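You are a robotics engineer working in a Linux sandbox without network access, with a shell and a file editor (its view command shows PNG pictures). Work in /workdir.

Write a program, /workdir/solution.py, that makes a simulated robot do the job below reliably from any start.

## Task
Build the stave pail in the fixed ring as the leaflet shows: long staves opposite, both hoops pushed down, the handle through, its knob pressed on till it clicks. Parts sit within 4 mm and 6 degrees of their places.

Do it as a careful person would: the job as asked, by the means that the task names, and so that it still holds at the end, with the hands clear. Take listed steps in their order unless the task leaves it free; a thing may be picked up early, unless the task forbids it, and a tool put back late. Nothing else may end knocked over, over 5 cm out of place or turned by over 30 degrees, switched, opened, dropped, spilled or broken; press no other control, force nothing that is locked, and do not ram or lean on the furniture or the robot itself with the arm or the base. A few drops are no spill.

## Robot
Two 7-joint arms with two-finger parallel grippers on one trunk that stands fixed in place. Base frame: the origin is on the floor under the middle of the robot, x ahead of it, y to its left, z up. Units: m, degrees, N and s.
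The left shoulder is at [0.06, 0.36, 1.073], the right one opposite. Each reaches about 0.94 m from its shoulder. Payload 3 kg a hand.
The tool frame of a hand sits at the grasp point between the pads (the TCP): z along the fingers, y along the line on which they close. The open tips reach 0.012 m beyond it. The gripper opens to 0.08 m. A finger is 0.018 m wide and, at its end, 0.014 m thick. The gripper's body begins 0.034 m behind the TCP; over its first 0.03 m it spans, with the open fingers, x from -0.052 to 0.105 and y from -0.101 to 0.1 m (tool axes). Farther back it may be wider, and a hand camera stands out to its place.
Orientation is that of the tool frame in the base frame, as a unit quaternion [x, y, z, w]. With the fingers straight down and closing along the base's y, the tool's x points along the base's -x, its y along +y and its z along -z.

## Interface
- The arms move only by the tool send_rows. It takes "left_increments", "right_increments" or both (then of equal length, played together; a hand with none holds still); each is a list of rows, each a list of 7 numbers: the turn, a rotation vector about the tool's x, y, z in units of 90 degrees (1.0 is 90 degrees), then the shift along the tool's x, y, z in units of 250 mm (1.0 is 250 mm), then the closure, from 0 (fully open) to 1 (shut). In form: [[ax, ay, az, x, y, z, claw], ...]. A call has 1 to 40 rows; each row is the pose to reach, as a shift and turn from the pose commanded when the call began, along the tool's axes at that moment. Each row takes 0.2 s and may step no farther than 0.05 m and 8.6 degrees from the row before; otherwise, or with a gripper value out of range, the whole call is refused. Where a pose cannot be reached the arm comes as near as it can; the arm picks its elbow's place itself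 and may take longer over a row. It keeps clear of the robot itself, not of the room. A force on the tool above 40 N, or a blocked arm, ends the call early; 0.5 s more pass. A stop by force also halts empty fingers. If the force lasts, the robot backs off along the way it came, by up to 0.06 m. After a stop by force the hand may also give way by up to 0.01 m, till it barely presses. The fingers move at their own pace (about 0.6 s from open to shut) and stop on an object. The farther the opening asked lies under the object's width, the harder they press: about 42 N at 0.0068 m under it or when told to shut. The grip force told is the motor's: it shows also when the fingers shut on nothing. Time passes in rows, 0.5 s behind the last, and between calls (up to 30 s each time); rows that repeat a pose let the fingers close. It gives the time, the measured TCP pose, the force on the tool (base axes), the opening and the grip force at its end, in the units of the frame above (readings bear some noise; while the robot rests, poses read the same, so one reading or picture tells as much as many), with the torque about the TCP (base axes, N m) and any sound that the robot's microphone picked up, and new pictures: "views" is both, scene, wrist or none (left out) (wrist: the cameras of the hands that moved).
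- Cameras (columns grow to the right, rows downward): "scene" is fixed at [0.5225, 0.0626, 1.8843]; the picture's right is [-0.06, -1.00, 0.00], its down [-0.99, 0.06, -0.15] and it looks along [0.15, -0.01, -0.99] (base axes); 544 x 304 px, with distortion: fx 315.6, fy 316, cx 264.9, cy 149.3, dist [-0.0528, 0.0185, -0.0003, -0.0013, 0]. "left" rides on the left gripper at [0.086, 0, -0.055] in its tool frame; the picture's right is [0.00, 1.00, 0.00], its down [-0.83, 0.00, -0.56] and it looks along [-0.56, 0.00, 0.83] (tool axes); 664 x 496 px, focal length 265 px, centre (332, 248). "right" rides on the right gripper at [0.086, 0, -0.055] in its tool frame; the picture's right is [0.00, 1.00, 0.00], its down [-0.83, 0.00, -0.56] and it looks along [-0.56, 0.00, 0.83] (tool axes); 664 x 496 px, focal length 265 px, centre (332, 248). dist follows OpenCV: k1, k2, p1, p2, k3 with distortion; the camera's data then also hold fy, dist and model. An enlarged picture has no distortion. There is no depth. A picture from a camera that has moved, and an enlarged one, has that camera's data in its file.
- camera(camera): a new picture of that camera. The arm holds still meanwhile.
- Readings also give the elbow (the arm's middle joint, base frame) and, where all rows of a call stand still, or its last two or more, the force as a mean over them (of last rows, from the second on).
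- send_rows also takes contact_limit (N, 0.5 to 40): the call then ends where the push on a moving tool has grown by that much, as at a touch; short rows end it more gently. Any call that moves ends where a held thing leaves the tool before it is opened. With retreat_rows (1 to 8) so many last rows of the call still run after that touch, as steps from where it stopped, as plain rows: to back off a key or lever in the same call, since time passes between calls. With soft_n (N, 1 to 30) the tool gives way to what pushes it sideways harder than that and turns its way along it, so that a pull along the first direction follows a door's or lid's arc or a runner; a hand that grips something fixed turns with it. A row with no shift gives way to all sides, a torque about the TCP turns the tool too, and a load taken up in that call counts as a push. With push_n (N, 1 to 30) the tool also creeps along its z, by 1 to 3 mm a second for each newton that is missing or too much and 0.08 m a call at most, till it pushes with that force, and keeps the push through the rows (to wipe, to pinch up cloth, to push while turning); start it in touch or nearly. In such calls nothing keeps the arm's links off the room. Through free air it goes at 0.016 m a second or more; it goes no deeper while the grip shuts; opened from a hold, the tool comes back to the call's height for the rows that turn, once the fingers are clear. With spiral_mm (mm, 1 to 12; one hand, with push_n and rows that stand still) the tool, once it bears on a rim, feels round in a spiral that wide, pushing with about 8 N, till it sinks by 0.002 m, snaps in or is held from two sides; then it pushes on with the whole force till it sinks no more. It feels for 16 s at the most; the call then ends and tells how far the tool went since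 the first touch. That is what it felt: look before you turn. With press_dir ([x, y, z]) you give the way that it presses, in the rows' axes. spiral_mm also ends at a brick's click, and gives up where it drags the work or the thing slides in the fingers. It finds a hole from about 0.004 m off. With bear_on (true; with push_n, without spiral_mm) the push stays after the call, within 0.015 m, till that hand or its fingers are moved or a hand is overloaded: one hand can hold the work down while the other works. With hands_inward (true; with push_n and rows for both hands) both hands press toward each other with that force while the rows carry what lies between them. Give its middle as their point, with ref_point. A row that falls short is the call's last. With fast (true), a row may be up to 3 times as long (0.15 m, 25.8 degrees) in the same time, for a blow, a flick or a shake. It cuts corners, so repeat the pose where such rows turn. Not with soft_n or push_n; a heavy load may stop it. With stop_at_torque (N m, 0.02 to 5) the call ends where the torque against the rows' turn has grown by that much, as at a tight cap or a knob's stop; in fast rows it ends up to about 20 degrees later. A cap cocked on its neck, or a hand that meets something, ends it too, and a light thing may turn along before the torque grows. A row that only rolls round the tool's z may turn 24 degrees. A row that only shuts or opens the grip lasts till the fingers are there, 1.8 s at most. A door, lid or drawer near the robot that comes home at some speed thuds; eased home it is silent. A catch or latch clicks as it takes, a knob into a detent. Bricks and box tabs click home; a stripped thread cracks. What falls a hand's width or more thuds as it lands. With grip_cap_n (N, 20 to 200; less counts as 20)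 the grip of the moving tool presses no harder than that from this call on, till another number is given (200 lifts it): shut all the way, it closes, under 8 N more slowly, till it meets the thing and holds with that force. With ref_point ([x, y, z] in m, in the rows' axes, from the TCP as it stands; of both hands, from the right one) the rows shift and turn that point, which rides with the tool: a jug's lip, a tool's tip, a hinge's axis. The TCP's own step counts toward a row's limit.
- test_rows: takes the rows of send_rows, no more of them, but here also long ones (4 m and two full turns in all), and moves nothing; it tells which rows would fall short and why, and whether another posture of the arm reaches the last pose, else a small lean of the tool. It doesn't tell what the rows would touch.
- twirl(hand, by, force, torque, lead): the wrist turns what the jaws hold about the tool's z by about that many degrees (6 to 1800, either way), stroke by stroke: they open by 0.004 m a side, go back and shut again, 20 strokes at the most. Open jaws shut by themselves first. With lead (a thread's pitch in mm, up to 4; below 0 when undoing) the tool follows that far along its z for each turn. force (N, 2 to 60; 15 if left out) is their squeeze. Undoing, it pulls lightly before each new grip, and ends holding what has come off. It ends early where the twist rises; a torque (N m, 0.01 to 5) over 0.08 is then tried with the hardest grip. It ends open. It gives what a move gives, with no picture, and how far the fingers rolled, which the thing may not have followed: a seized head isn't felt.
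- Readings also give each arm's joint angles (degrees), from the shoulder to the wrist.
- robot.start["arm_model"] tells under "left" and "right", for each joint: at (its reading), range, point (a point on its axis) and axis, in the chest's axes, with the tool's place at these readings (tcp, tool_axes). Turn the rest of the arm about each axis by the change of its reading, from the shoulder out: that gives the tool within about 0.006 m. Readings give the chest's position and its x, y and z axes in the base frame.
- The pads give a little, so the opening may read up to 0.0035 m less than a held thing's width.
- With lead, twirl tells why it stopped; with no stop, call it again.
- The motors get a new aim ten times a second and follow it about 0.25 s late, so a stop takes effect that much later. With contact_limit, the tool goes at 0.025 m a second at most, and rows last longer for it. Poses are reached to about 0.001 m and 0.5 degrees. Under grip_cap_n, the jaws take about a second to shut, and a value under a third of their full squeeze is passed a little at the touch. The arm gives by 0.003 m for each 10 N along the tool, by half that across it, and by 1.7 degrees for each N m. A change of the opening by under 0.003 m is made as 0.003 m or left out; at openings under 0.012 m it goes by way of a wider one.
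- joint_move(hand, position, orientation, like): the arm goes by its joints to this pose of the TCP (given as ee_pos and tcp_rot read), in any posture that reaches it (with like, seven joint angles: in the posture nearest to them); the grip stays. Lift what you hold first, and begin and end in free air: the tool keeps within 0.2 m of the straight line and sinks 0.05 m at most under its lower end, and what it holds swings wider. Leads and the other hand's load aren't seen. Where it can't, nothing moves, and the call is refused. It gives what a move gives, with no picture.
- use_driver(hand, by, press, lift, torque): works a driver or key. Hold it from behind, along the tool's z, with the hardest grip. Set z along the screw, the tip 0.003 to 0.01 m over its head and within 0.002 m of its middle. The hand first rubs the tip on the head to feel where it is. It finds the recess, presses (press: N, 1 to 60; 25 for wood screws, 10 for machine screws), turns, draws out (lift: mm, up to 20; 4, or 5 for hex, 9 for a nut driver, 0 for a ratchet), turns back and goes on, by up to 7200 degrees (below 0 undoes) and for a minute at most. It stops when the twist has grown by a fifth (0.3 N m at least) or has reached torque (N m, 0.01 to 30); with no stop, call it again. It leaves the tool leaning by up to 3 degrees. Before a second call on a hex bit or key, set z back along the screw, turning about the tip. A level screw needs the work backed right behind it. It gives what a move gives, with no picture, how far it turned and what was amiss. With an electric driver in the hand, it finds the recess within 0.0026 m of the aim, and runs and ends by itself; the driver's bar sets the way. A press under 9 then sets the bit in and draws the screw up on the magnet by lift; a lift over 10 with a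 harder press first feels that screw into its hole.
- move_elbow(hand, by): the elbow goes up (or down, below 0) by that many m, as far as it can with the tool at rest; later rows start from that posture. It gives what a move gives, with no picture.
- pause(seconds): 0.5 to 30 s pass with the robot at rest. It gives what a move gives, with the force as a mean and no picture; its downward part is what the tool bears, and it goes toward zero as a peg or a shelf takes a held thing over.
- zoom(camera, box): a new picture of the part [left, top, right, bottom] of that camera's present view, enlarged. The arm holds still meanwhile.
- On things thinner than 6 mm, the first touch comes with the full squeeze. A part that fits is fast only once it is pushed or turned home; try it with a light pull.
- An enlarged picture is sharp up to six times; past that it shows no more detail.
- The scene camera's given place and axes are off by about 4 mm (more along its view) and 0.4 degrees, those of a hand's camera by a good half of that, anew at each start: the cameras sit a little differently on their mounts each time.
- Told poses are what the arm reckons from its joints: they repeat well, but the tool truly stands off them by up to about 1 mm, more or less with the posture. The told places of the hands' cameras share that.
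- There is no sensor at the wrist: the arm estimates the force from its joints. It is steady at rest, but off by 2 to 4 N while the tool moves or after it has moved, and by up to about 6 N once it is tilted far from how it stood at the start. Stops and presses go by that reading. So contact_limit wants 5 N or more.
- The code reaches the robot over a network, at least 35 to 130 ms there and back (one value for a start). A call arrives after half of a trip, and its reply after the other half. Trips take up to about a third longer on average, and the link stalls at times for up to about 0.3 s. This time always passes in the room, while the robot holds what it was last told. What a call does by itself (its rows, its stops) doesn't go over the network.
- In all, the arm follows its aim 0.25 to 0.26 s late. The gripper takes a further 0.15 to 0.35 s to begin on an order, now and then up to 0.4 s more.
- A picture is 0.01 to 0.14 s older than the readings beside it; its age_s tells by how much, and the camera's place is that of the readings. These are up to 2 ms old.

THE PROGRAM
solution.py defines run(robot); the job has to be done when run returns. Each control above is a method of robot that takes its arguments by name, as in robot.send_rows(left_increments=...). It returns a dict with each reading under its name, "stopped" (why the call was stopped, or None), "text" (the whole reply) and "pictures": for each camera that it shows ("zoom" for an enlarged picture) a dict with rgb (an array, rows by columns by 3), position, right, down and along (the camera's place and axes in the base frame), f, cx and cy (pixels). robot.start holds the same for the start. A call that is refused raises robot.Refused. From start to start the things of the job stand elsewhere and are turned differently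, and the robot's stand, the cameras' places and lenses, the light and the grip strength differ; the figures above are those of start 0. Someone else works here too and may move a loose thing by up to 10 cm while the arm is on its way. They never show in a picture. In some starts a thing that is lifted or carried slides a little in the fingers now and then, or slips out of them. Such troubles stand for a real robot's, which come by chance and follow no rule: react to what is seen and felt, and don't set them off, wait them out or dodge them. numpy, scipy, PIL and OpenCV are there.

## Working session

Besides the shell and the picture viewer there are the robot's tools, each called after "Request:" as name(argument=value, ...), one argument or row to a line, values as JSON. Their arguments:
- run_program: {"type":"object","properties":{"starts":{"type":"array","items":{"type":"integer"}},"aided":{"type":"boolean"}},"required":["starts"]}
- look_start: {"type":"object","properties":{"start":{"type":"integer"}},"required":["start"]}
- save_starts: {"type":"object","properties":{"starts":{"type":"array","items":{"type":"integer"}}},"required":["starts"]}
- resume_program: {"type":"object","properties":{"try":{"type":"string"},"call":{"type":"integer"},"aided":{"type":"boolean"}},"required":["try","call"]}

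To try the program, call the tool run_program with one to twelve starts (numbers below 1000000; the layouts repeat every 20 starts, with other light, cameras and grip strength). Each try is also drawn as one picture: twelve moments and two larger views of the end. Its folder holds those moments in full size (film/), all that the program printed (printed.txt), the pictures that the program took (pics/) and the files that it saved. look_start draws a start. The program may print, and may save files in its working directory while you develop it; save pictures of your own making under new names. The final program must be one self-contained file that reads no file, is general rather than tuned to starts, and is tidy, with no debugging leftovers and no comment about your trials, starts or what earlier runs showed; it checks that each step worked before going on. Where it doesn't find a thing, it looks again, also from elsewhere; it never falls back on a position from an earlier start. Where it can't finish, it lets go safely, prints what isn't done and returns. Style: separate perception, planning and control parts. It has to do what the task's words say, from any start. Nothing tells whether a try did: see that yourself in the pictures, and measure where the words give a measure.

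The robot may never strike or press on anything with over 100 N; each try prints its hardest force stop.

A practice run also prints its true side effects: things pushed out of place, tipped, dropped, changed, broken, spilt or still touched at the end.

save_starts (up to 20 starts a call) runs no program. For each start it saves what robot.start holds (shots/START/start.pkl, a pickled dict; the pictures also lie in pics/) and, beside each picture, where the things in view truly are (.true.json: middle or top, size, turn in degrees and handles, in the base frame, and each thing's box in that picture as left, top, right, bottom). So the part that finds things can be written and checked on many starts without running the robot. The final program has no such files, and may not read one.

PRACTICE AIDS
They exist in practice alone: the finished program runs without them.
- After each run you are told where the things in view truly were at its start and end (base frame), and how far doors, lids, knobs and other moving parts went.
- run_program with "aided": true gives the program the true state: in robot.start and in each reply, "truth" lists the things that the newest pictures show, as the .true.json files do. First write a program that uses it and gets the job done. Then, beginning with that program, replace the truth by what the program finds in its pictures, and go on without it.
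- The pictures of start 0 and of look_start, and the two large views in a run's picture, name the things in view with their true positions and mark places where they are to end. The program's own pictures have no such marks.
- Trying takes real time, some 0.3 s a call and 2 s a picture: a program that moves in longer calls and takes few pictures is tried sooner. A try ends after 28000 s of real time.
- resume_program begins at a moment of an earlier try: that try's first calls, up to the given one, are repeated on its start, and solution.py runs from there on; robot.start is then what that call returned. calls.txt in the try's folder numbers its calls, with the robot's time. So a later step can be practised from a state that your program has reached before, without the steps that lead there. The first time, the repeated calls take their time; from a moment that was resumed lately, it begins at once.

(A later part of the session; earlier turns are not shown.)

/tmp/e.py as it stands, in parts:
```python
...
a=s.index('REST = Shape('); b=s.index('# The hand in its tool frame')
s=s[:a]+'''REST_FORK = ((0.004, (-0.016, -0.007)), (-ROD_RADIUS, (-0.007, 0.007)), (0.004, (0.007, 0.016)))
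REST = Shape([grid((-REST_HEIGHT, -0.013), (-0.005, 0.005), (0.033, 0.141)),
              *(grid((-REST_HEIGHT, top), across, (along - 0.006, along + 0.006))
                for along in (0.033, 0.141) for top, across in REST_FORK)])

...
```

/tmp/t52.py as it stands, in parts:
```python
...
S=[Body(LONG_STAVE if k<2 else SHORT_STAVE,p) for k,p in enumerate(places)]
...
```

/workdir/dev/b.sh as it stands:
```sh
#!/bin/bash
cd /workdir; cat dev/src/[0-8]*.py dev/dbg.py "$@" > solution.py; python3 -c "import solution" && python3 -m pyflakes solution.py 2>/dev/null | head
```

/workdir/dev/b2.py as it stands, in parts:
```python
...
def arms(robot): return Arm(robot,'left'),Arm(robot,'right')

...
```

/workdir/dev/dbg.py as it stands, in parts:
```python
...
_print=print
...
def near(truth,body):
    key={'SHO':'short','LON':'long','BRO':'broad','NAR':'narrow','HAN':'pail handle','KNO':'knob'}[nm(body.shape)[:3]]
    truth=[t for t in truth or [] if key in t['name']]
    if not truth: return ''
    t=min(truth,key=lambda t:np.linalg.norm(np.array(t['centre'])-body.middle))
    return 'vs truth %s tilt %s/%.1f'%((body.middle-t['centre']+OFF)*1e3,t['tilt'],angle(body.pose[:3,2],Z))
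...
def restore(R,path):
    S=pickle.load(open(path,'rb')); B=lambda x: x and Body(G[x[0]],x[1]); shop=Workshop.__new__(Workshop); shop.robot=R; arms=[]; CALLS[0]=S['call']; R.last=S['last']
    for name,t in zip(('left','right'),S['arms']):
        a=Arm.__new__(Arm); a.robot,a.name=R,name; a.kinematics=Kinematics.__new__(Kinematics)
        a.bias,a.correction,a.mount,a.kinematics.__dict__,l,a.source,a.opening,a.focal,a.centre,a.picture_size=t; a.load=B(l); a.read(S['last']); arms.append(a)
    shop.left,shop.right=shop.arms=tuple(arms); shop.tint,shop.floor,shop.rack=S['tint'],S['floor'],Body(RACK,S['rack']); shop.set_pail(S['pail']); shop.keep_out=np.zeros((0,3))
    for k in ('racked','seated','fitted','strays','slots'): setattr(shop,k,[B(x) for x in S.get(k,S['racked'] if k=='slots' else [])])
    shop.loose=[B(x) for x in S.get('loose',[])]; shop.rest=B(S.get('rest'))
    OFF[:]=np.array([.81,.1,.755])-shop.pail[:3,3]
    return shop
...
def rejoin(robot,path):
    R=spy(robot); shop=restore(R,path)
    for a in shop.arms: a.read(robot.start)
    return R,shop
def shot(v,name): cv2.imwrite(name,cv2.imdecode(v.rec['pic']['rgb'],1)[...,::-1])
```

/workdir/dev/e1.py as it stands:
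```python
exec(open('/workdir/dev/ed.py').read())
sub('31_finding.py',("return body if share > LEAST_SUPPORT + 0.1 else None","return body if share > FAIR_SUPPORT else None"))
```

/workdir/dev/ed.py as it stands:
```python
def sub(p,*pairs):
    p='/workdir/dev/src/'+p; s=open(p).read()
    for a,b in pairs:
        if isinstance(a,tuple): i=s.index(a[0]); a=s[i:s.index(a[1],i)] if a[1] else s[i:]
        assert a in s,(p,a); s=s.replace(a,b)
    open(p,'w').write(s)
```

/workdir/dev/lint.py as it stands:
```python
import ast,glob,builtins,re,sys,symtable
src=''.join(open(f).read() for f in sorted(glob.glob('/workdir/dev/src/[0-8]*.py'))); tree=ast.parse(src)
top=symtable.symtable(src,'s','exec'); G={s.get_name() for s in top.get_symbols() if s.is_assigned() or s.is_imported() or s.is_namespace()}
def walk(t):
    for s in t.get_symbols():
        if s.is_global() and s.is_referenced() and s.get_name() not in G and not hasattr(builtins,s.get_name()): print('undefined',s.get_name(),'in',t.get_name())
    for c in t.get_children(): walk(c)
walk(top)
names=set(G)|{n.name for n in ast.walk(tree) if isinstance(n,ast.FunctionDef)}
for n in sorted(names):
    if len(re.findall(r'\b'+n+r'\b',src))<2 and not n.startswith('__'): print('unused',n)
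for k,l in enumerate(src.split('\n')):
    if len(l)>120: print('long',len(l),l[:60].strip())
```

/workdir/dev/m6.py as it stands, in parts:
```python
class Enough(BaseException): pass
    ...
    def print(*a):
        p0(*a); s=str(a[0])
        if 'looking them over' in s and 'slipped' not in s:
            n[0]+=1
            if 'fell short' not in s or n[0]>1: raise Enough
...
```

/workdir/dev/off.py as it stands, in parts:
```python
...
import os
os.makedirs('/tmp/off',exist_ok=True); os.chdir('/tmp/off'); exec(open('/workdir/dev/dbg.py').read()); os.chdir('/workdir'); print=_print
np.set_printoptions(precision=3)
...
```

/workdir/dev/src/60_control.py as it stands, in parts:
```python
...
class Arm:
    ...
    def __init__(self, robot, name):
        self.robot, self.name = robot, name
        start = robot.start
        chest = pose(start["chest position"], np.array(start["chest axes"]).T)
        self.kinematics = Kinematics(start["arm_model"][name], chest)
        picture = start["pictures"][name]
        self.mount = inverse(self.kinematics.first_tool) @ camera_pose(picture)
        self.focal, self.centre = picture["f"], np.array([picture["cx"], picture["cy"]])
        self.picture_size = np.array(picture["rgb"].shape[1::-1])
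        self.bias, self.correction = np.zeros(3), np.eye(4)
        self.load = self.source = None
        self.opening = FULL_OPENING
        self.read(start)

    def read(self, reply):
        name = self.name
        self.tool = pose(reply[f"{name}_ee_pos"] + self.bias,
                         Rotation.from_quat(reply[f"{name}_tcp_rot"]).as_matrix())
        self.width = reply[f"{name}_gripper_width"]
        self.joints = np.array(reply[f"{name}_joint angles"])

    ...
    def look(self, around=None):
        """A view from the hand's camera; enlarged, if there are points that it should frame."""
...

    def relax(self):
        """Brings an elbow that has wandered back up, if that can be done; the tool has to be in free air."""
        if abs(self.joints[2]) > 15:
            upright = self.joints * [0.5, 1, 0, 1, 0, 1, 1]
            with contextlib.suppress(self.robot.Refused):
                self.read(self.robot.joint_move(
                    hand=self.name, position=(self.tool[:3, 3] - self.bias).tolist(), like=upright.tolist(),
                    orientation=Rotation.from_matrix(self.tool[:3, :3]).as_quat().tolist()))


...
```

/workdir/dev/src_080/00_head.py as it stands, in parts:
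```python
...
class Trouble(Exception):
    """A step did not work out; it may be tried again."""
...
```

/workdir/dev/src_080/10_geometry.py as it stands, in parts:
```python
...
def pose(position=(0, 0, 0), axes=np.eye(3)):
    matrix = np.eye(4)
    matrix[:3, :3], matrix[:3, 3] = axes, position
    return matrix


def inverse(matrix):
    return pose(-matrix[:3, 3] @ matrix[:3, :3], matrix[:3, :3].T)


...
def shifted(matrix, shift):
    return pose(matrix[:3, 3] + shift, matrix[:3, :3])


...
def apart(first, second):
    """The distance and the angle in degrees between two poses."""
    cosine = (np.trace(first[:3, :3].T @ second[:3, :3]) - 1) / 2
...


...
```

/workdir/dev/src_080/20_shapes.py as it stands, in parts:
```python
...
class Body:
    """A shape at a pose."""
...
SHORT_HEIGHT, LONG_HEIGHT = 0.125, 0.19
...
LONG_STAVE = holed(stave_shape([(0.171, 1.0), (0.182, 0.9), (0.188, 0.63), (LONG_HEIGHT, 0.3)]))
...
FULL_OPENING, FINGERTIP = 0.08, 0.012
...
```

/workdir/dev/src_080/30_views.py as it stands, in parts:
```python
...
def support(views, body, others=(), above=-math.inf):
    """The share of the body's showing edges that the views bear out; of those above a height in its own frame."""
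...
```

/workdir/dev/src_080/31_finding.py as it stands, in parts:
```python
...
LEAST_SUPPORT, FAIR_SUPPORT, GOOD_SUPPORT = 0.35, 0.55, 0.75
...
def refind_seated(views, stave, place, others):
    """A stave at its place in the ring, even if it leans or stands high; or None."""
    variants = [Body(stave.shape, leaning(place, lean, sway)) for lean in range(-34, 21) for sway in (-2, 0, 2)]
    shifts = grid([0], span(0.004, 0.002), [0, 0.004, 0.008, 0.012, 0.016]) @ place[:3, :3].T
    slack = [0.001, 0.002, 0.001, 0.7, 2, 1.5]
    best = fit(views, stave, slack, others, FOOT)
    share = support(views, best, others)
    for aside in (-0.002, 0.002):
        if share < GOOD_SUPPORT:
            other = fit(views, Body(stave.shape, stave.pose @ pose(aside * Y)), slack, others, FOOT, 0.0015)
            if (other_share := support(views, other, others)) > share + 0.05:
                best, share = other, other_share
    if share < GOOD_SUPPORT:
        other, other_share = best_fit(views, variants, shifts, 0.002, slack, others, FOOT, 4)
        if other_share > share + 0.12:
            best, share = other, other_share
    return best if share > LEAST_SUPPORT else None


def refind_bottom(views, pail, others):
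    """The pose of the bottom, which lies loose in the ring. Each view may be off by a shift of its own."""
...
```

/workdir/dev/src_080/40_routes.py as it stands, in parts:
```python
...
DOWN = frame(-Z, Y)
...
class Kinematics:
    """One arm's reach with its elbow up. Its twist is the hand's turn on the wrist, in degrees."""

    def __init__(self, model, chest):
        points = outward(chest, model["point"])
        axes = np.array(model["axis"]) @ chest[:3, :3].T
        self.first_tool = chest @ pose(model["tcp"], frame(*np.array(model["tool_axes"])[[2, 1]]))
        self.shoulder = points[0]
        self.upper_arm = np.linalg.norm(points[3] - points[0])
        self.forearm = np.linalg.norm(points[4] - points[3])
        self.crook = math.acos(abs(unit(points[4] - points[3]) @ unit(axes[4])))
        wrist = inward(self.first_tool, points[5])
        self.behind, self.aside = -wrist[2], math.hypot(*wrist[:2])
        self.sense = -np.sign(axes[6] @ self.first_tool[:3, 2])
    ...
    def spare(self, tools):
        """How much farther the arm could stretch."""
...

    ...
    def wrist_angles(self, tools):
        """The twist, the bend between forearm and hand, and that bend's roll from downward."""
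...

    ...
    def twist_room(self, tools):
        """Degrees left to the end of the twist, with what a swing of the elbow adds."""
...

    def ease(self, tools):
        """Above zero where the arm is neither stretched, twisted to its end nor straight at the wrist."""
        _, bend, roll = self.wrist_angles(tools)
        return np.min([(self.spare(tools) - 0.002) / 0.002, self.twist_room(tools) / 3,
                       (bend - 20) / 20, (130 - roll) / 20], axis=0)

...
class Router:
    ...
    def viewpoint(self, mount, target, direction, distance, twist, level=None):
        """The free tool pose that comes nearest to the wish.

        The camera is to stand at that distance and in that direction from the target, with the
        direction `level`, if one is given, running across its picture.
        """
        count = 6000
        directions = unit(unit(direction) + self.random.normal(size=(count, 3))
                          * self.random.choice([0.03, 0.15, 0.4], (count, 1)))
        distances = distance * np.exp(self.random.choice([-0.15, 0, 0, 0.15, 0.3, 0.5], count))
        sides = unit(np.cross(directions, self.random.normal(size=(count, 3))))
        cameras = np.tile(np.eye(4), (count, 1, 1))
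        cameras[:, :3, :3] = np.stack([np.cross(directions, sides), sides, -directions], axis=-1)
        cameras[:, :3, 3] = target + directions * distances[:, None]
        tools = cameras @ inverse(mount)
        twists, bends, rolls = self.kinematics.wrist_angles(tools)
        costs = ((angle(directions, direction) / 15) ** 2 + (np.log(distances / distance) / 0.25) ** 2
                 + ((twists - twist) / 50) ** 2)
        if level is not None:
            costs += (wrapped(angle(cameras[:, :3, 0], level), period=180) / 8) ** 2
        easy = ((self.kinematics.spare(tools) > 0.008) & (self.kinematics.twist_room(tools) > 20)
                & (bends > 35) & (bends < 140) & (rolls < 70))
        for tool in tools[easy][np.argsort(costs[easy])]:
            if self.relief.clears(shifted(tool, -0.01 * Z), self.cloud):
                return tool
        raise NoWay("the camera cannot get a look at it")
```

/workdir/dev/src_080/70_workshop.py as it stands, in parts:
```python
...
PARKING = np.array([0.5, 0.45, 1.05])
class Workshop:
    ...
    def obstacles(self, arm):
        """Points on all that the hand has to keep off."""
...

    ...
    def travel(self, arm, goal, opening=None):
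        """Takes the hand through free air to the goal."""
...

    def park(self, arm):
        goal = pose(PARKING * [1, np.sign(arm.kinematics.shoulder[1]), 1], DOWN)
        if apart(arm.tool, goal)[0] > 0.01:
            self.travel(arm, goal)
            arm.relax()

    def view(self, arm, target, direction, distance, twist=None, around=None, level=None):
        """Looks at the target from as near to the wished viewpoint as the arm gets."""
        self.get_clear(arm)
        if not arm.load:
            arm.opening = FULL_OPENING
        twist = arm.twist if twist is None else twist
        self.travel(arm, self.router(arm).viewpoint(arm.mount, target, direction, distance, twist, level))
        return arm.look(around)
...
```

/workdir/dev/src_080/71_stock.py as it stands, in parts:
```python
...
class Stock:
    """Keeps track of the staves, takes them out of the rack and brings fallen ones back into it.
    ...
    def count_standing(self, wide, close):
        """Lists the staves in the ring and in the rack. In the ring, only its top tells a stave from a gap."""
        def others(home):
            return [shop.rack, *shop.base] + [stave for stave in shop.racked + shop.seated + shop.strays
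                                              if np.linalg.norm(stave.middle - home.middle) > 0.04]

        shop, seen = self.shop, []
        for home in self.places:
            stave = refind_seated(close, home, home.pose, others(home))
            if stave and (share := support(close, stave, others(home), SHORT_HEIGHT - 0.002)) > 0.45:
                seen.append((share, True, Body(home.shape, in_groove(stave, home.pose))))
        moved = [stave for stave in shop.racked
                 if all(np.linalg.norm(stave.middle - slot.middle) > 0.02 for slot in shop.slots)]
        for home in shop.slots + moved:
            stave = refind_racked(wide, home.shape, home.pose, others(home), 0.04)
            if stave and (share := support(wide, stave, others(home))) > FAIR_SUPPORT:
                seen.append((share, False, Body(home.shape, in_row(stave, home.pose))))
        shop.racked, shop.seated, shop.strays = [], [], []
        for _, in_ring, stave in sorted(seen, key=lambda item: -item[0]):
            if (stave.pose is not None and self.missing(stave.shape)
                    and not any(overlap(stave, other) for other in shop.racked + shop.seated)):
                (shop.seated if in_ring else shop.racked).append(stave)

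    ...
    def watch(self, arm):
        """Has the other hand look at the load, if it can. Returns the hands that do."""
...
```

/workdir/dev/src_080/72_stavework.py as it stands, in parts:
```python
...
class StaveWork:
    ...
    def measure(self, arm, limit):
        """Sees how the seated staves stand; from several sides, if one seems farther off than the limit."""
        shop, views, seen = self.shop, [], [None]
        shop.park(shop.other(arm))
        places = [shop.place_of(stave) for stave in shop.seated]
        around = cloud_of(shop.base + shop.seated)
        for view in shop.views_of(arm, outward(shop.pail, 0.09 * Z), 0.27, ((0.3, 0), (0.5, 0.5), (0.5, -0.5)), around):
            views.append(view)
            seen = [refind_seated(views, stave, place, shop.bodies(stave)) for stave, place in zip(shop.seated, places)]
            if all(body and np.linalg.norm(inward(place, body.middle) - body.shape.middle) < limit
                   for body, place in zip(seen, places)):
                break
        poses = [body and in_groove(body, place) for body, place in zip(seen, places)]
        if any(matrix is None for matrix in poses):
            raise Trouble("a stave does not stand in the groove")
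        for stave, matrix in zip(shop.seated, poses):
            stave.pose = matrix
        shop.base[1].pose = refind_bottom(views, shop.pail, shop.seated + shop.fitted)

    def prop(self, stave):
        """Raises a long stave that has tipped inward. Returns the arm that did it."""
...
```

```bash
cd /workdir; cat > /tmp/e60.py <<'E'
exec(open('/workdir/dev/ed.py').read())
sub('40_routes.py',
('''    """One arm's reach with its elbow up. Its twist is the hand's turn on the wrist, in degrees."""

''','''    """One arm's reach with its elbow up. Its twist is the hand's turn on the wrist, in degrees."""

    MOST_SPARE = 0.46  # Folded tighter than that, the arm comes near the trunk.

'''),
('''        """Above zero where the arm is neither stretched, twisted to its end nor straight at the wrist."""
        _, bend, roll = self.wrist_angles(tools)
        return np.min([(self.spare(tools) - 0.002) / 0.002, self.twist_room(tools) / 3,
''','''        """Above zero where the arm is neither stretched, folded, twisted to its end nor straight at the wrist."""
        spare, (_, bend, roll) = self.spare(tools), self.wrist_angles(tools)
        return np.min([(spare - 0.002) / 0.002, (self.MOST_SPARE - spare) / 0.02, self.twist_room(tools) / 3,
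'''),
('''        easy = ((self.kinematics.spare(tools) > 0.008) & (self.kinematics.twist_room(tools) > 20)
                & (bends > 35) & (bends < 140) & (rolls < 70))
''','''        spare = self.kinematics.spare(tools)
        easy = ((spare > 0.008) & (spare < self.kinematics.MOST_SPARE - 0.03)
                & (self.kinematics.twist_room(tools) > 20) & (bends > 35) & (bends < 140) & (rolls < 70))
'''))
sub('60_control.py',
('''        self.opening = FULL_OPENING
        self.read(start)
''','''        self.opening = FULL_OPENING
        self.read(start)
        self.first_joints = self.joints
'''),
('''    def relax(self):
        """Brings an elbow that has wandered back up, if that can be done; the tool has to be in free air."""
        if abs(self.joints[2]) > 15:
            upright = self.joints * [0.5, 1, 0, 1, 0, 1, 1]
            with contextlib.suppress(self.robot.Refused):
                self.read(self.robot.joint_move(
                    hand=self.name, position=(self.tool[:3, 3] - self.bias).tolist(), like=upright.tolist(),
                    orientation=Rotation.from_matrix(self.tool[:3, :3]).as_quat().tolist()))
''','''    def swing(self, goal, like):
        """Goes by the joints to the goal, in the posture nearest to those angles, if that can be done."""
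        with contextlib.suppress(self.robot.Refused):
            self.read(self.robot.joint_move(
                hand=self.name, position=(goal[:3, 3] - self.bias).tolist(), like=like.tolist(),
                orientation=Rotation.from_matrix(goal[:3, :3]).as_quat().tolist()))

    def relax(self):
        """Brings an elbow that has wandered back up; the tool has to be in free air."""
        if abs(self.joints[2]) > 15:
            self.swing(self.tool, self.joints * [0.5, 1, 0, 1, 0, 1, 1])
'''))
sub('70_workshop.py',
('''    def park(self, arm):
        goal = pose(PARKING * [1, np.sign(arm.kinematics.shoulder[1]), 1], DOWN)
        if apart(arm.tool, goal)[0] > 0.01:
            self.travel(arm, goal)
            arm.relax()
''','''    def park(self, arm):
        """Takes the hand aside. An arm that is stuck in an odd posture goes by its joints, if nothing is near."""
        goal = pose(PARKING * [1, np.sign(arm.kinematics.shoulder[1]), 1], DOWN)
        if apart(arm.tool, goal)[0] > 0.01:
            try:
                self.travel(arm, goal)
            except NoWay:
                if not arm.load and np.linalg.norm(self.obstacles(arm) - arm.tool[:3, 3], axis=1).min() > 0.2:
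                    arm.swing(goal, arm.first_joints)
                if apart(arm.tool, goal)[0] > 0.01:
                    raise
            arm.relax()
'''))
sub('31_finding.py',
('''    """A stave at its place in the ring, even if it leans or stands high; or None."""
''','''    """A stave at its place in the ring, even if it leans or stands high; or None.

    Between close neighbours, its top may be all that shows of it.
    """
'''),
('''    return best if share > LEAST_SUPPORT else None


def refind_bottom''','''    return best if share > LEAST_SUPPORT or top_support(views, best, others) > TOP_SUPPORT else None


def top_support(views, stave, others):
    return support(views, stave, others, SHORT_HEIGHT - 0.002)


def refind_bottom'''))
sub('71_stock.py',
('''(share := support(close, stave, others(home), SHORT_HEIGHT - 0.002)) > 0.45:''','''(share := top_support(close, stave, others(home))) > TOP_SUPPORT:'''))
sub('72_stavework.py',
('''        if any(matrix is None for matrix in poses):
            raise Trouble("a stave does not stand in the groove")
        for stave, matrix in zip(shop.seated, poses):
            stave.pose = matrix
''','''        if any(matrix is None for matrix in poses):
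            if not shop.fitted:
                raise Trouble("a stave does not stand in the groove")
            print("Under the hoops, a stave cannot be made out in its groove")
        for stave, place, matrix in zip(shop.seated, places, poses):
            stave.pose = place if matrix is None else matrix
'''))
E
python3 /tmp/e60.py; grep -n "SUPPORT *[,=].*=\|_SUPPORT =" dev/src/*.py
```

```text
dev/src/31_finding.py:8:LEAST_SUPPORT, FAIR_SUPPORT, GOOD_SUPPORT = 0.35, 0.55, 0.75
```

```bash
cd /workdir; diff -r dev/src dev/src_080; sed -n 1,12p dev/src/31_finding.py; grep -n "def in_groove" -A14 dev/src/*.py; cat /tmp/t52.py
```

```text
diff -r dev/src/31_finding.py dev/src_080/31_finding.py
194,197c194
<     """A stave at its place in the ring, even if it leans or stands high; or None.
< 
<     Between close neighbours, its top may be all that shows of it.
<     """
---
>     """A stave at its place in the ring, even if it leans or stands high; or None."""
212,216c209
<     return best if share > LEAST_SUPPORT or top_support(views, best, others) > TOP_SUPPORT else None
< 
< 
< def top_support(views, stave, others):
<     return support(views, stave, others, SHORT_HEIGHT - 0.002)
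---
>     return best if share > LEAST_SUPPORT else None
diff -r dev/src/40_routes.py dev/src_080/40_routes.py
27,28d26
<     MOST_SPARE = 0.46  # Folded tighter than that, the arm comes near the trunk.
< 
99,101c97,99
<         """Above zero where the arm is neither stretched, folded, twisted to its end nor straight at the wrist."""
<         spare, (_, bend, roll) = self.spare(tools), self.wrist_angles(tools)
<         return np.min([(spare - 0.002) / 0.002, (self.MOST_SPARE - spare) / 0.02, self.twist_room(tools) / 3,
---
>         """Above zero where the arm is neither stretched, twisted to its end nor straight at the wrist."""
>         _, bend, roll = self.wrist_angles(tools)
>         return np.min([(self.spare(tools) - 0.002) / 0.002, self.twist_room(tools) / 3,
249,251c247,248
<         spare = self.kinematics.spare(tools)
<         easy = ((spare > 0.008) & (spare < self.kinematics.MOST_SPARE - 0.03)
<                 & (self.kinematics.twist_room(tools) > 20) & (bends > 35) & (bends < 140) & (rolls < 70))
---
>         easy = ((self.kinematics.spare(tools) > 0.008) & (self.kinematics.twist_room(tools) > 20)
>                 & (bends > 35) & (bends < 140) & (rolls < 70))
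diff -r dev/src/60_control.py dev/src_080/60_control.py
25d24
<         self.first_joints = self.joints
134,140d132
<     def swing(self, goal, like):
<         """Goes by the joints to the goal, in the posture nearest to those angles, if that can be done."""
<         with contextlib.suppress(self.robot.Refused):
<             self.read(self.robot.joint_move(
<                 hand=self.name, position=(goal[:3, 3] - self.bias).tolist(), like=like.tolist(),
<                 orientation=Rotation.from_matrix(goal[:3, :3]).as_quat().tolist()))
< 
142c134
<         """Brings an elbow that has wandered back up; the tool has to be in free air."""
---
>         """Brings an elbow that has wandered back up, if that can be done; the tool has to be in free air."""
144c136,140
<             self.swing(self.tool, self.joints * [0.5, 1, 0, 1, 0, 1, 1])
---
>             upright = self.joints * [0.5, 1, 0, 1, 0, 1, 1]
>             with contextlib.suppress(self.robot.Refused):
>                 self.read(self.robot.joint_move(
>                     hand=self.name, position=(self.tool[:3, 3] - self.bias).tolist(), like=upright.tolist(),
>                     orientation=Rotation.from_matrix(self.tool[:3, :3]).as_quat().tolist()))
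diff -r dev/src/70_workshop.py dev/src_080/70_workshop.py
94d93
<         """Takes the hand aside. An arm that is stuck in an odd posture goes by its joints, if nothing is near."""
97,103c96
<             try:
<                 self.travel(arm, goal)
<             except NoWay:
<                 if not arm.load and np.linalg.norm(self.obstacles(arm) - arm.tool[:3, 3], axis=1).min() > 0.2:
<                     arm.swing(goal, arm.first_joints)
<                 if apart(arm.tool, goal)[0] > 0.01:
<                     raise
---
>             self.travel(arm, goal)
diff -r dev/src/71_stock.py dev/src_080/71_stock.py
204c204
<             if stave and (share := top_support(close, stave, others(home))) > TOP_SUPPORT:
---
>             if stave and (share := support(close, stave, others(home), SHORT_HEIGHT - 0.002)) > 0.45:
diff -r dev/src/72_stavework.py dev/src_080/72_stavework.py
217,221c217,219
<             if not shop.fitted:
<                 raise Trouble("a stave does not stand in the groove")
<             print("Under the hoops, a stave cannot be made out in its groove")
<         for stave, place, matrix in zip(shop.seated, places, poses):
<             stave.pose = place if matrix is None else matrix
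---
>             raise Trouble("a stave does not stand in the groove")
>         for stave, matrix in zip(shop.seated, poses):
>             stave.pose = matrix
# ======================================================================================
# Perception: finding the parts
# ======================================================================================

WORK_AREA = np.array([(0.5, -0.5), (1.1, 0.7)])
TABLE_HEIGHTS = np.arange(0.64, 0.86, 0.015)
MAP_CELL = 0.002
LEAST_SUPPORT, FAIR_SUPPORT, GOOD_SUPPORT = 0.35, 0.55, 0.75


def work_area_points(height):
    low, high = WORK_AREA
dev/src/31_finding.py:176:def in_groove(seen, place):
dev/src/31_finding.py-177-    """The pose in the ring that a stave can have, given how it was seen; None if it stands too high."""
dev/src/31_finding.py-178-    lean, sway, shift = stance(seen, place)
dev/src/31_finding.py-179-    return leaning(place, lean, sway, np.clip(shift, -GROOVE_PLAY, GROOVE_PLAY)) if shift[2] < 0.009 else None
dev/src/31_finding.py-180-
dev/src/31_finding.py-181-
dev/src/31_finding.py-182-def refind_racked(views, shape, place, others, reach):
dev/src/31_finding.py-183-    """A stave within reach of its place in the rack, where it may slide and lean; or None."""
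dev/src/31_finding.py-184-    variants = [Body(shape, leaning(place, lean)) for lean in np.arange(-14, 12, 1.0)]
dev/src/31_finding.py-185-    shifts = span(reach, 0.002)[:, None] * place[:3, 1]
dev/src/31_finding.py-186-    slack = [0.0007, 0.003, 0.0005, 0.3, 2, 2]
dev/src/31_finding.py-187-    expected = fit(views, Body(shape, place), slack, others, FOOT)
dev/src/31_finding.py-188-    stave, share = max([(expected, support(views, expected, others)),
dev/src/31_finding.py-189-                        best_fit(views, variants, shifts, 0.002, slack, others, FOOT, 4)], key=lambda item: item[1])
dev/src/31_finding.py-190-    return stave if share > LEAST_SUPPORT else None
exec(open('/workdir/dev/pic.py').read())
run='080_start105'; cl,cr=cals(run); print(cr[0]*1e3)
V=[viewof(num(run,n),cr) for n in (995,1000,1006)]
places=[PAIL@pose(axes=turn(Z,a)) for a in (90,-90,-54,-18,18,54,234,126,198,162)]
S=[Body(LONG_STAVE if k<2 else SHORT_STAVE,p) for k,p in enumerate(places)]
base=[Body(RING,PAIL),Body(BOTTOM,PAIL),Body(BROAD_HOOP,hoop_seat(BROAD_HOOP,PAIL)),Body(NARROW_HOOP,hoop_seat(NARROW_HOOP,PAIL))]
for n in (1,2,3):
  for s,p in zip(S,places):
    o=base+all_but(S,s); r=refind_seated(V[:n],s,p,o)
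    f=fit(V[:n],s,[0.001,0.002,0.001,0.7,2,1.5],o,FOOT)
    print(n,round(azimuth(p[:3,0])),'fit %.2f top %.2f'%(support(V[:n],f,o),support(V[:n],f,o,SHORT_HEIGHT-.002)),r and ('%.2f top %.2f'%(support(V[:n],r,o),support(V[:n],r,o,SHORT_HEIGHT-.002)),np.round(stance(r,p)[:2],1),stance(r,p)[2]*1e3))
```

```bash
cd /workdir; python3 - <<'E'
exec(open('/workdir/dev/ed.py').read())
sub('31_finding.py',('''LEAST_SUPPORT, FAIR_SUPPORT, GOOD_SUPPORT = 0.35, 0.55, 0.75
''','''LEAST_SUPPORT, FAIR_SUPPORT, GOOD_SUPPORT = 0.35, 0.55, 0.75
TOP_SUPPORT = 0.45
'''))
s=open('dev/dbg.py').read()
s=s.replace("a.load=B(l); a.read(S['last']); arms.append(a)","a.load=B(l); a.read(S['last']); a.first_joints=np.array([6,2.8,5.2,126.6,-.5,50.7,11.4]); arms.append(a)")
open('dev/dbg.py','w').write(s)
E
cat dev/src/[0-8]*.py > solution.py; python3 dev/lint.py; cat dev/lib.py | head -20; time python3 /tmp/t52.py 2>&1 | cut -c1-150 | awk '$2==18 || /None/'
```

```text
import glob,pickle,sys,time,json
exec(''.join(open(f).read() for f in sorted(glob.glob('/workdir/dev/src/[0-9]*.py'))))
from PIL import Image
np.set_printoptions(precision=2,suppress=True,linewidth=200)
def data(n): return pickle.load(open(sorted(glob.glob(f'/workdir/runs/*_start{n}/data.pkl'))[-1],'rb'))
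def mkview(d,corr=np.eye(4)):
    if d['pic']['rgb'].ndim<3: d['pic']['rgb']=cv2.imdecode(d['pic']['rgb'],1)
    corr=d['cam'] if 'cam' in d else camera_pose(d['pic'])@corr
    v=View(d['pic'],corr,Body(finger_shape(d['width']),d['tool']) if 'tool' in d else None); v.rgb=d['pic']['rgb']; return v
def draw(v,bodies,others=(),k=1):
    im=cv2.cvtColor(v.lab,cv2.COLOR_Lab2RGB); im=cv2.resize((im*255).astype(np.uint8),None,fx=k,fy=k,interpolation=cv2.INTER_CUBIC)
    for b in bodies:
        i=v.edges_of(b,[o for o in [*bodies,*others] if o is not b])
        if len(i):
            for p in (v.normals_of(b,i)[0]+.5)*k-.5: cv2.circle(im,(int(p[0]*16),int(p[1]*16)),10,(255,0,255),-1,cv2.LINE_AA,4)
    return im
def sheet(ims,cols=2,w=None):
    if w: ims=[cv2.resize(i,(w,int(i.shape[0]*w/i.shape[1])),interpolation=cv2.INTER_AREA) for i in ims]
    H=max(i.shape[0] for i in ims); W=max(i.shape[1] for i in ims); out=np.zeros((H*((len(ims)+cols-1)//cols),W*cols,3),np.uint8)
    for k,i in enumerate(ims): out[k//cols*H:k//cols*H+i.shape[0],k%cols*W:k%cols*W+i.shape[1]]=i
1 18 fit 0.36 top 0.67 ('0.36 top 0.67', array([-0.8, -0.1]), array([ 0.28, -1.18,  0.12]))
2 18 fit 0.41 top 0.66 ('0.41 top 0.66', array([-0.5, -0.3]), array([ 0.16, -1.37, -0.83]))
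3 18 fit 0.34 top 0.46 ('0.34 top 0.46', array([-0.4,  0. ]), array([ 0.52, -0.52, -1.27]))
real	0m53.826s
user	0m53.992s
sys	0m0.144s
```

```bash
cd /workdir; cat > dev/m7.py <<'E'
def run(robot):
    R,shop=rejoin(robot,'/workdir/runs/081_start115/state_p528.pkl')
    a=shop.right; _print('before',a.tool[:3,3]*1e3,a.joints, np.linalg.norm(shop.obstacles(a)-a.tool[:3,3],axis=1).min()*1e3)
    shop.park(a); _print('after',a.tool[:3,3]*1e3,a.tool[:3,2],a.joints,R.last['text'][:300])
    shop.left.load=Body(LONG_STAVE,inverse(shop.left.tool)@shifted(shop.strays[0].pose,.06*Z))
    st=Stock(shop,[]); w=st.watch(shop.left); _print('watch',len(w),a.tool[:3,3]*1e3,a.tool[:3,2],a.joints)
    if w: shot(a.look(),'watch.png')
    shop.park(a); _print('after',a.tool[:3,3]*1e3,a.tool[:3,2],a.joints)
E
dev/b.sh dev/m7.py
```

```text
(no output)
```

Request:
resume_program(
  try="081_start115",
  call=543,
)

```text
start 115: the program ran to its end; ended at 1006 s after 12 calls; force stops 0; side effects: pail stave0 is still touched; picture: runs/082_start115/film.png
truly, at the start (base frame, m): long stave middle [0.854, -0.263, 0.843], turned -180.0 degrees; short stave middle [0.785, -0.18, 0.81], turned -180.0 degrees; short stave middle [0.785, -0.097, 0.81], turned -180.0 degrees; short stave middle [0.717, -0.263, 0.81], turned -180.0 degrees; short stave middle [0.717, -0.18, 0.81], turned -180.0 degrees; long stave middle [0.854, -0.097, 0.843], turned -180.0 degrees; short stave middle [0.717, -0.097, 0.81], turned -180.0 degrees; short stave middle [0.649, -0.263, 0.81], turned -180.0 degrees; short stave middle [0.649, -0.18, 0.81], turned -180.0 degrees; short stave middle [0.649, -0.097, 0.81], turned -180.0 degrees; broad hoop middle [0.895, 0.361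, 0.749], turned -82.0 degrees; narrow hoop middle [0.703, 0.43, 0.746], turned -88.0 degrees; pail handle middle [0.644, 0.134, 0.758], turned 0.0 degrees; handle knob middle [0.597, 0.035, 0.75], turned 2.0 degrees
truly, at the end (base frame, m): long stave middle [0.673, -0.026, 0.806], turned 15.0 degrees; short stave middle [0.785, -0.18, 0.81], turned -180.0 degrees; short stave middle [0.79, -0.097, 0.811], turned 180.0 degrees; short stave middle [0.717, -0.263, 0.81], turned -180.0 degrees; short stave middle [0.717, -0.18, 0.81], turned -180.0 degrees; long stave middle [0.81, 0.172, 0.85], turned 88.0 degrees; short stave middle [0.717, -0.097, 0.81], turned -180.0 degrees; short stave middle [0.649, -0.263, 0.81], turned -180.0 degrees; short stave middle [0.649, -0.18, 0.81], turned -180.0 degrees; short stave middle [0.854, 0.04, 0.817], turned -54.0 degrees; broad hoop middle [0.895, 0.361, 0.749], turned -82.0 degrees; narrow hoop middle [0.703, 0.43, 0.746], turned -88.0 degrees; pail handle middle [0.644, 0.134, 0.758], turned 0.0 degrees; handle knob middle [0.597, 0.035, 0.75], turned 2.0 degrees; pail bottom middle [0.81, 0.099, 0.761], turned -90.0 degrees
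before [ 451.3 -414.9 1013. ] [  64.7  -28.   -71.5  134.1  164.5  -32.6 -138.7] 277.6102444361239
after [ 499.3 -449.9 1049.8] [ 0. -0. -1.] [  1.6 -15.7 -12.8 138.9  -4.1  56.3  -8.4] time: 994.7
left_ee_pos: [0.6028, -0.0251, 0.8146]
left_tcp_rot: [0.0, 1.0, 0.009, 0.007]
left_wrist_force: [0.0, -0.5, -1.5]
left_torque: [0.03, 0.34, -0.08]
left_gripper_width: 0.0426
left_grasp_force: 31.5
left_joint angles: [25.7, 40.7, 10.8, 99.5, -12.8, 40.8, 43.7]
left_elbow: [0.294, 0.2299, 
watch 1 [ 523.9 -195.6  984.5] [ 0.1  0.8 -0.6] [ 19.6  -2.6 -12.2 141.5  68.7  51.8 -29.9]
after [ 500.2 -450.2 1050.1] [ 0.  0. -1.] [  1.  -15.6 -12.3 138.8  -3.5  56.3  -9. ]
```

```bash
cd /workdir; cat dev/src/[0-8]*.py > solution.py; python3 dev/lint.py; python3 -c "import solution"; grep -nE "truth|pickle|open\(|debug|TODO|trial|start ?[0-9]|earlier|imwrite|sleep" solution.py | head; awk 'length>120' solution.py | wc -l; grep -n "#" solution.py | grep -v "# ====\|# ----" | cut -c1-150; rm -rf dev/src_083; cp -r dev/src dev/src_083; cp solution.py dev/solution_083.py; md5sum solution.py; wc -l solution.py
```

```text
617:        def misses(trial):
619:                                   in zip(matches, pairs_at(free @ trial))]) / noise
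1248:    def _is_open(self, start, goal):
1260:        if self._is_open(start, goal):
1274:                from_start, to_goal = self._is_open(start, via), self._is_open(via, goal)
1281:                if len(corners) == 1 or self._is_open(*corners):
1292:            if self.admits(poses_of(via))[0] and self._is_open(way[-1], via):
1295:                if self._is_open(via, rest[-1]):
1302:        farthest = next((k for k in range(len(corners) - 1, 1, -1) if self._is_open(corners[0], corners[k])), 1)
1317:    def way_into_the_open(self, tool):
0
33:# Geometry
160:# Shapes of the parts and of the hand
276:# The pail's frame has its origin on the axis, under the bottom. A stave's own frame is that of
277:# the pail when the stave stands at azimuth 0, so its x points outward.
354:# The handle's origin is at its tip, the knob's at the mouth of its hole; z is their axis.
361:# The rest in which the handle lies at first, in the handle's frame with x upward.
367:# The hand in its tool frame, as (lowest corner, highest corner) boxes. A finger's boxes count y
368:# from its pad.
420:# Perception: laying shapes over the edges in pictures
651:# Perception: finding the parts
979:# Perception: staves that have fallen
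1100:# Planning: what an arm can reach, and its ways through free air
1125:    MOST_SPARE = 0.46  # Folded tighter than that, the arm comes near the trunk.
1357:# Planning: grips on the staves, and their ways into the ring
1540:# Planning: fingertip touches, and grips on the hoops, the handle and the knob
1717:# Planning: bringing a fallen stave back into the rack
1970:# Control: one arm with its gripper and camera
2125:# The job: what is known of the table, and moves over it
2413:# The job: the rack, and staves that have fallen
2782:# The job: the staves
2788:    # The leaflet's order: the long ones, the far four, the near four.
3035:# The job: the hoops
3122:# The job: the handle and its knob
3330:# The job from start to end
3354:    except Exception as trouble:  # Whatever went wrong, the hands have to let go and come clear.
b7a3fe729aa5cf9f79879df6123dfc8b  solution.py
3358 solution.py
```

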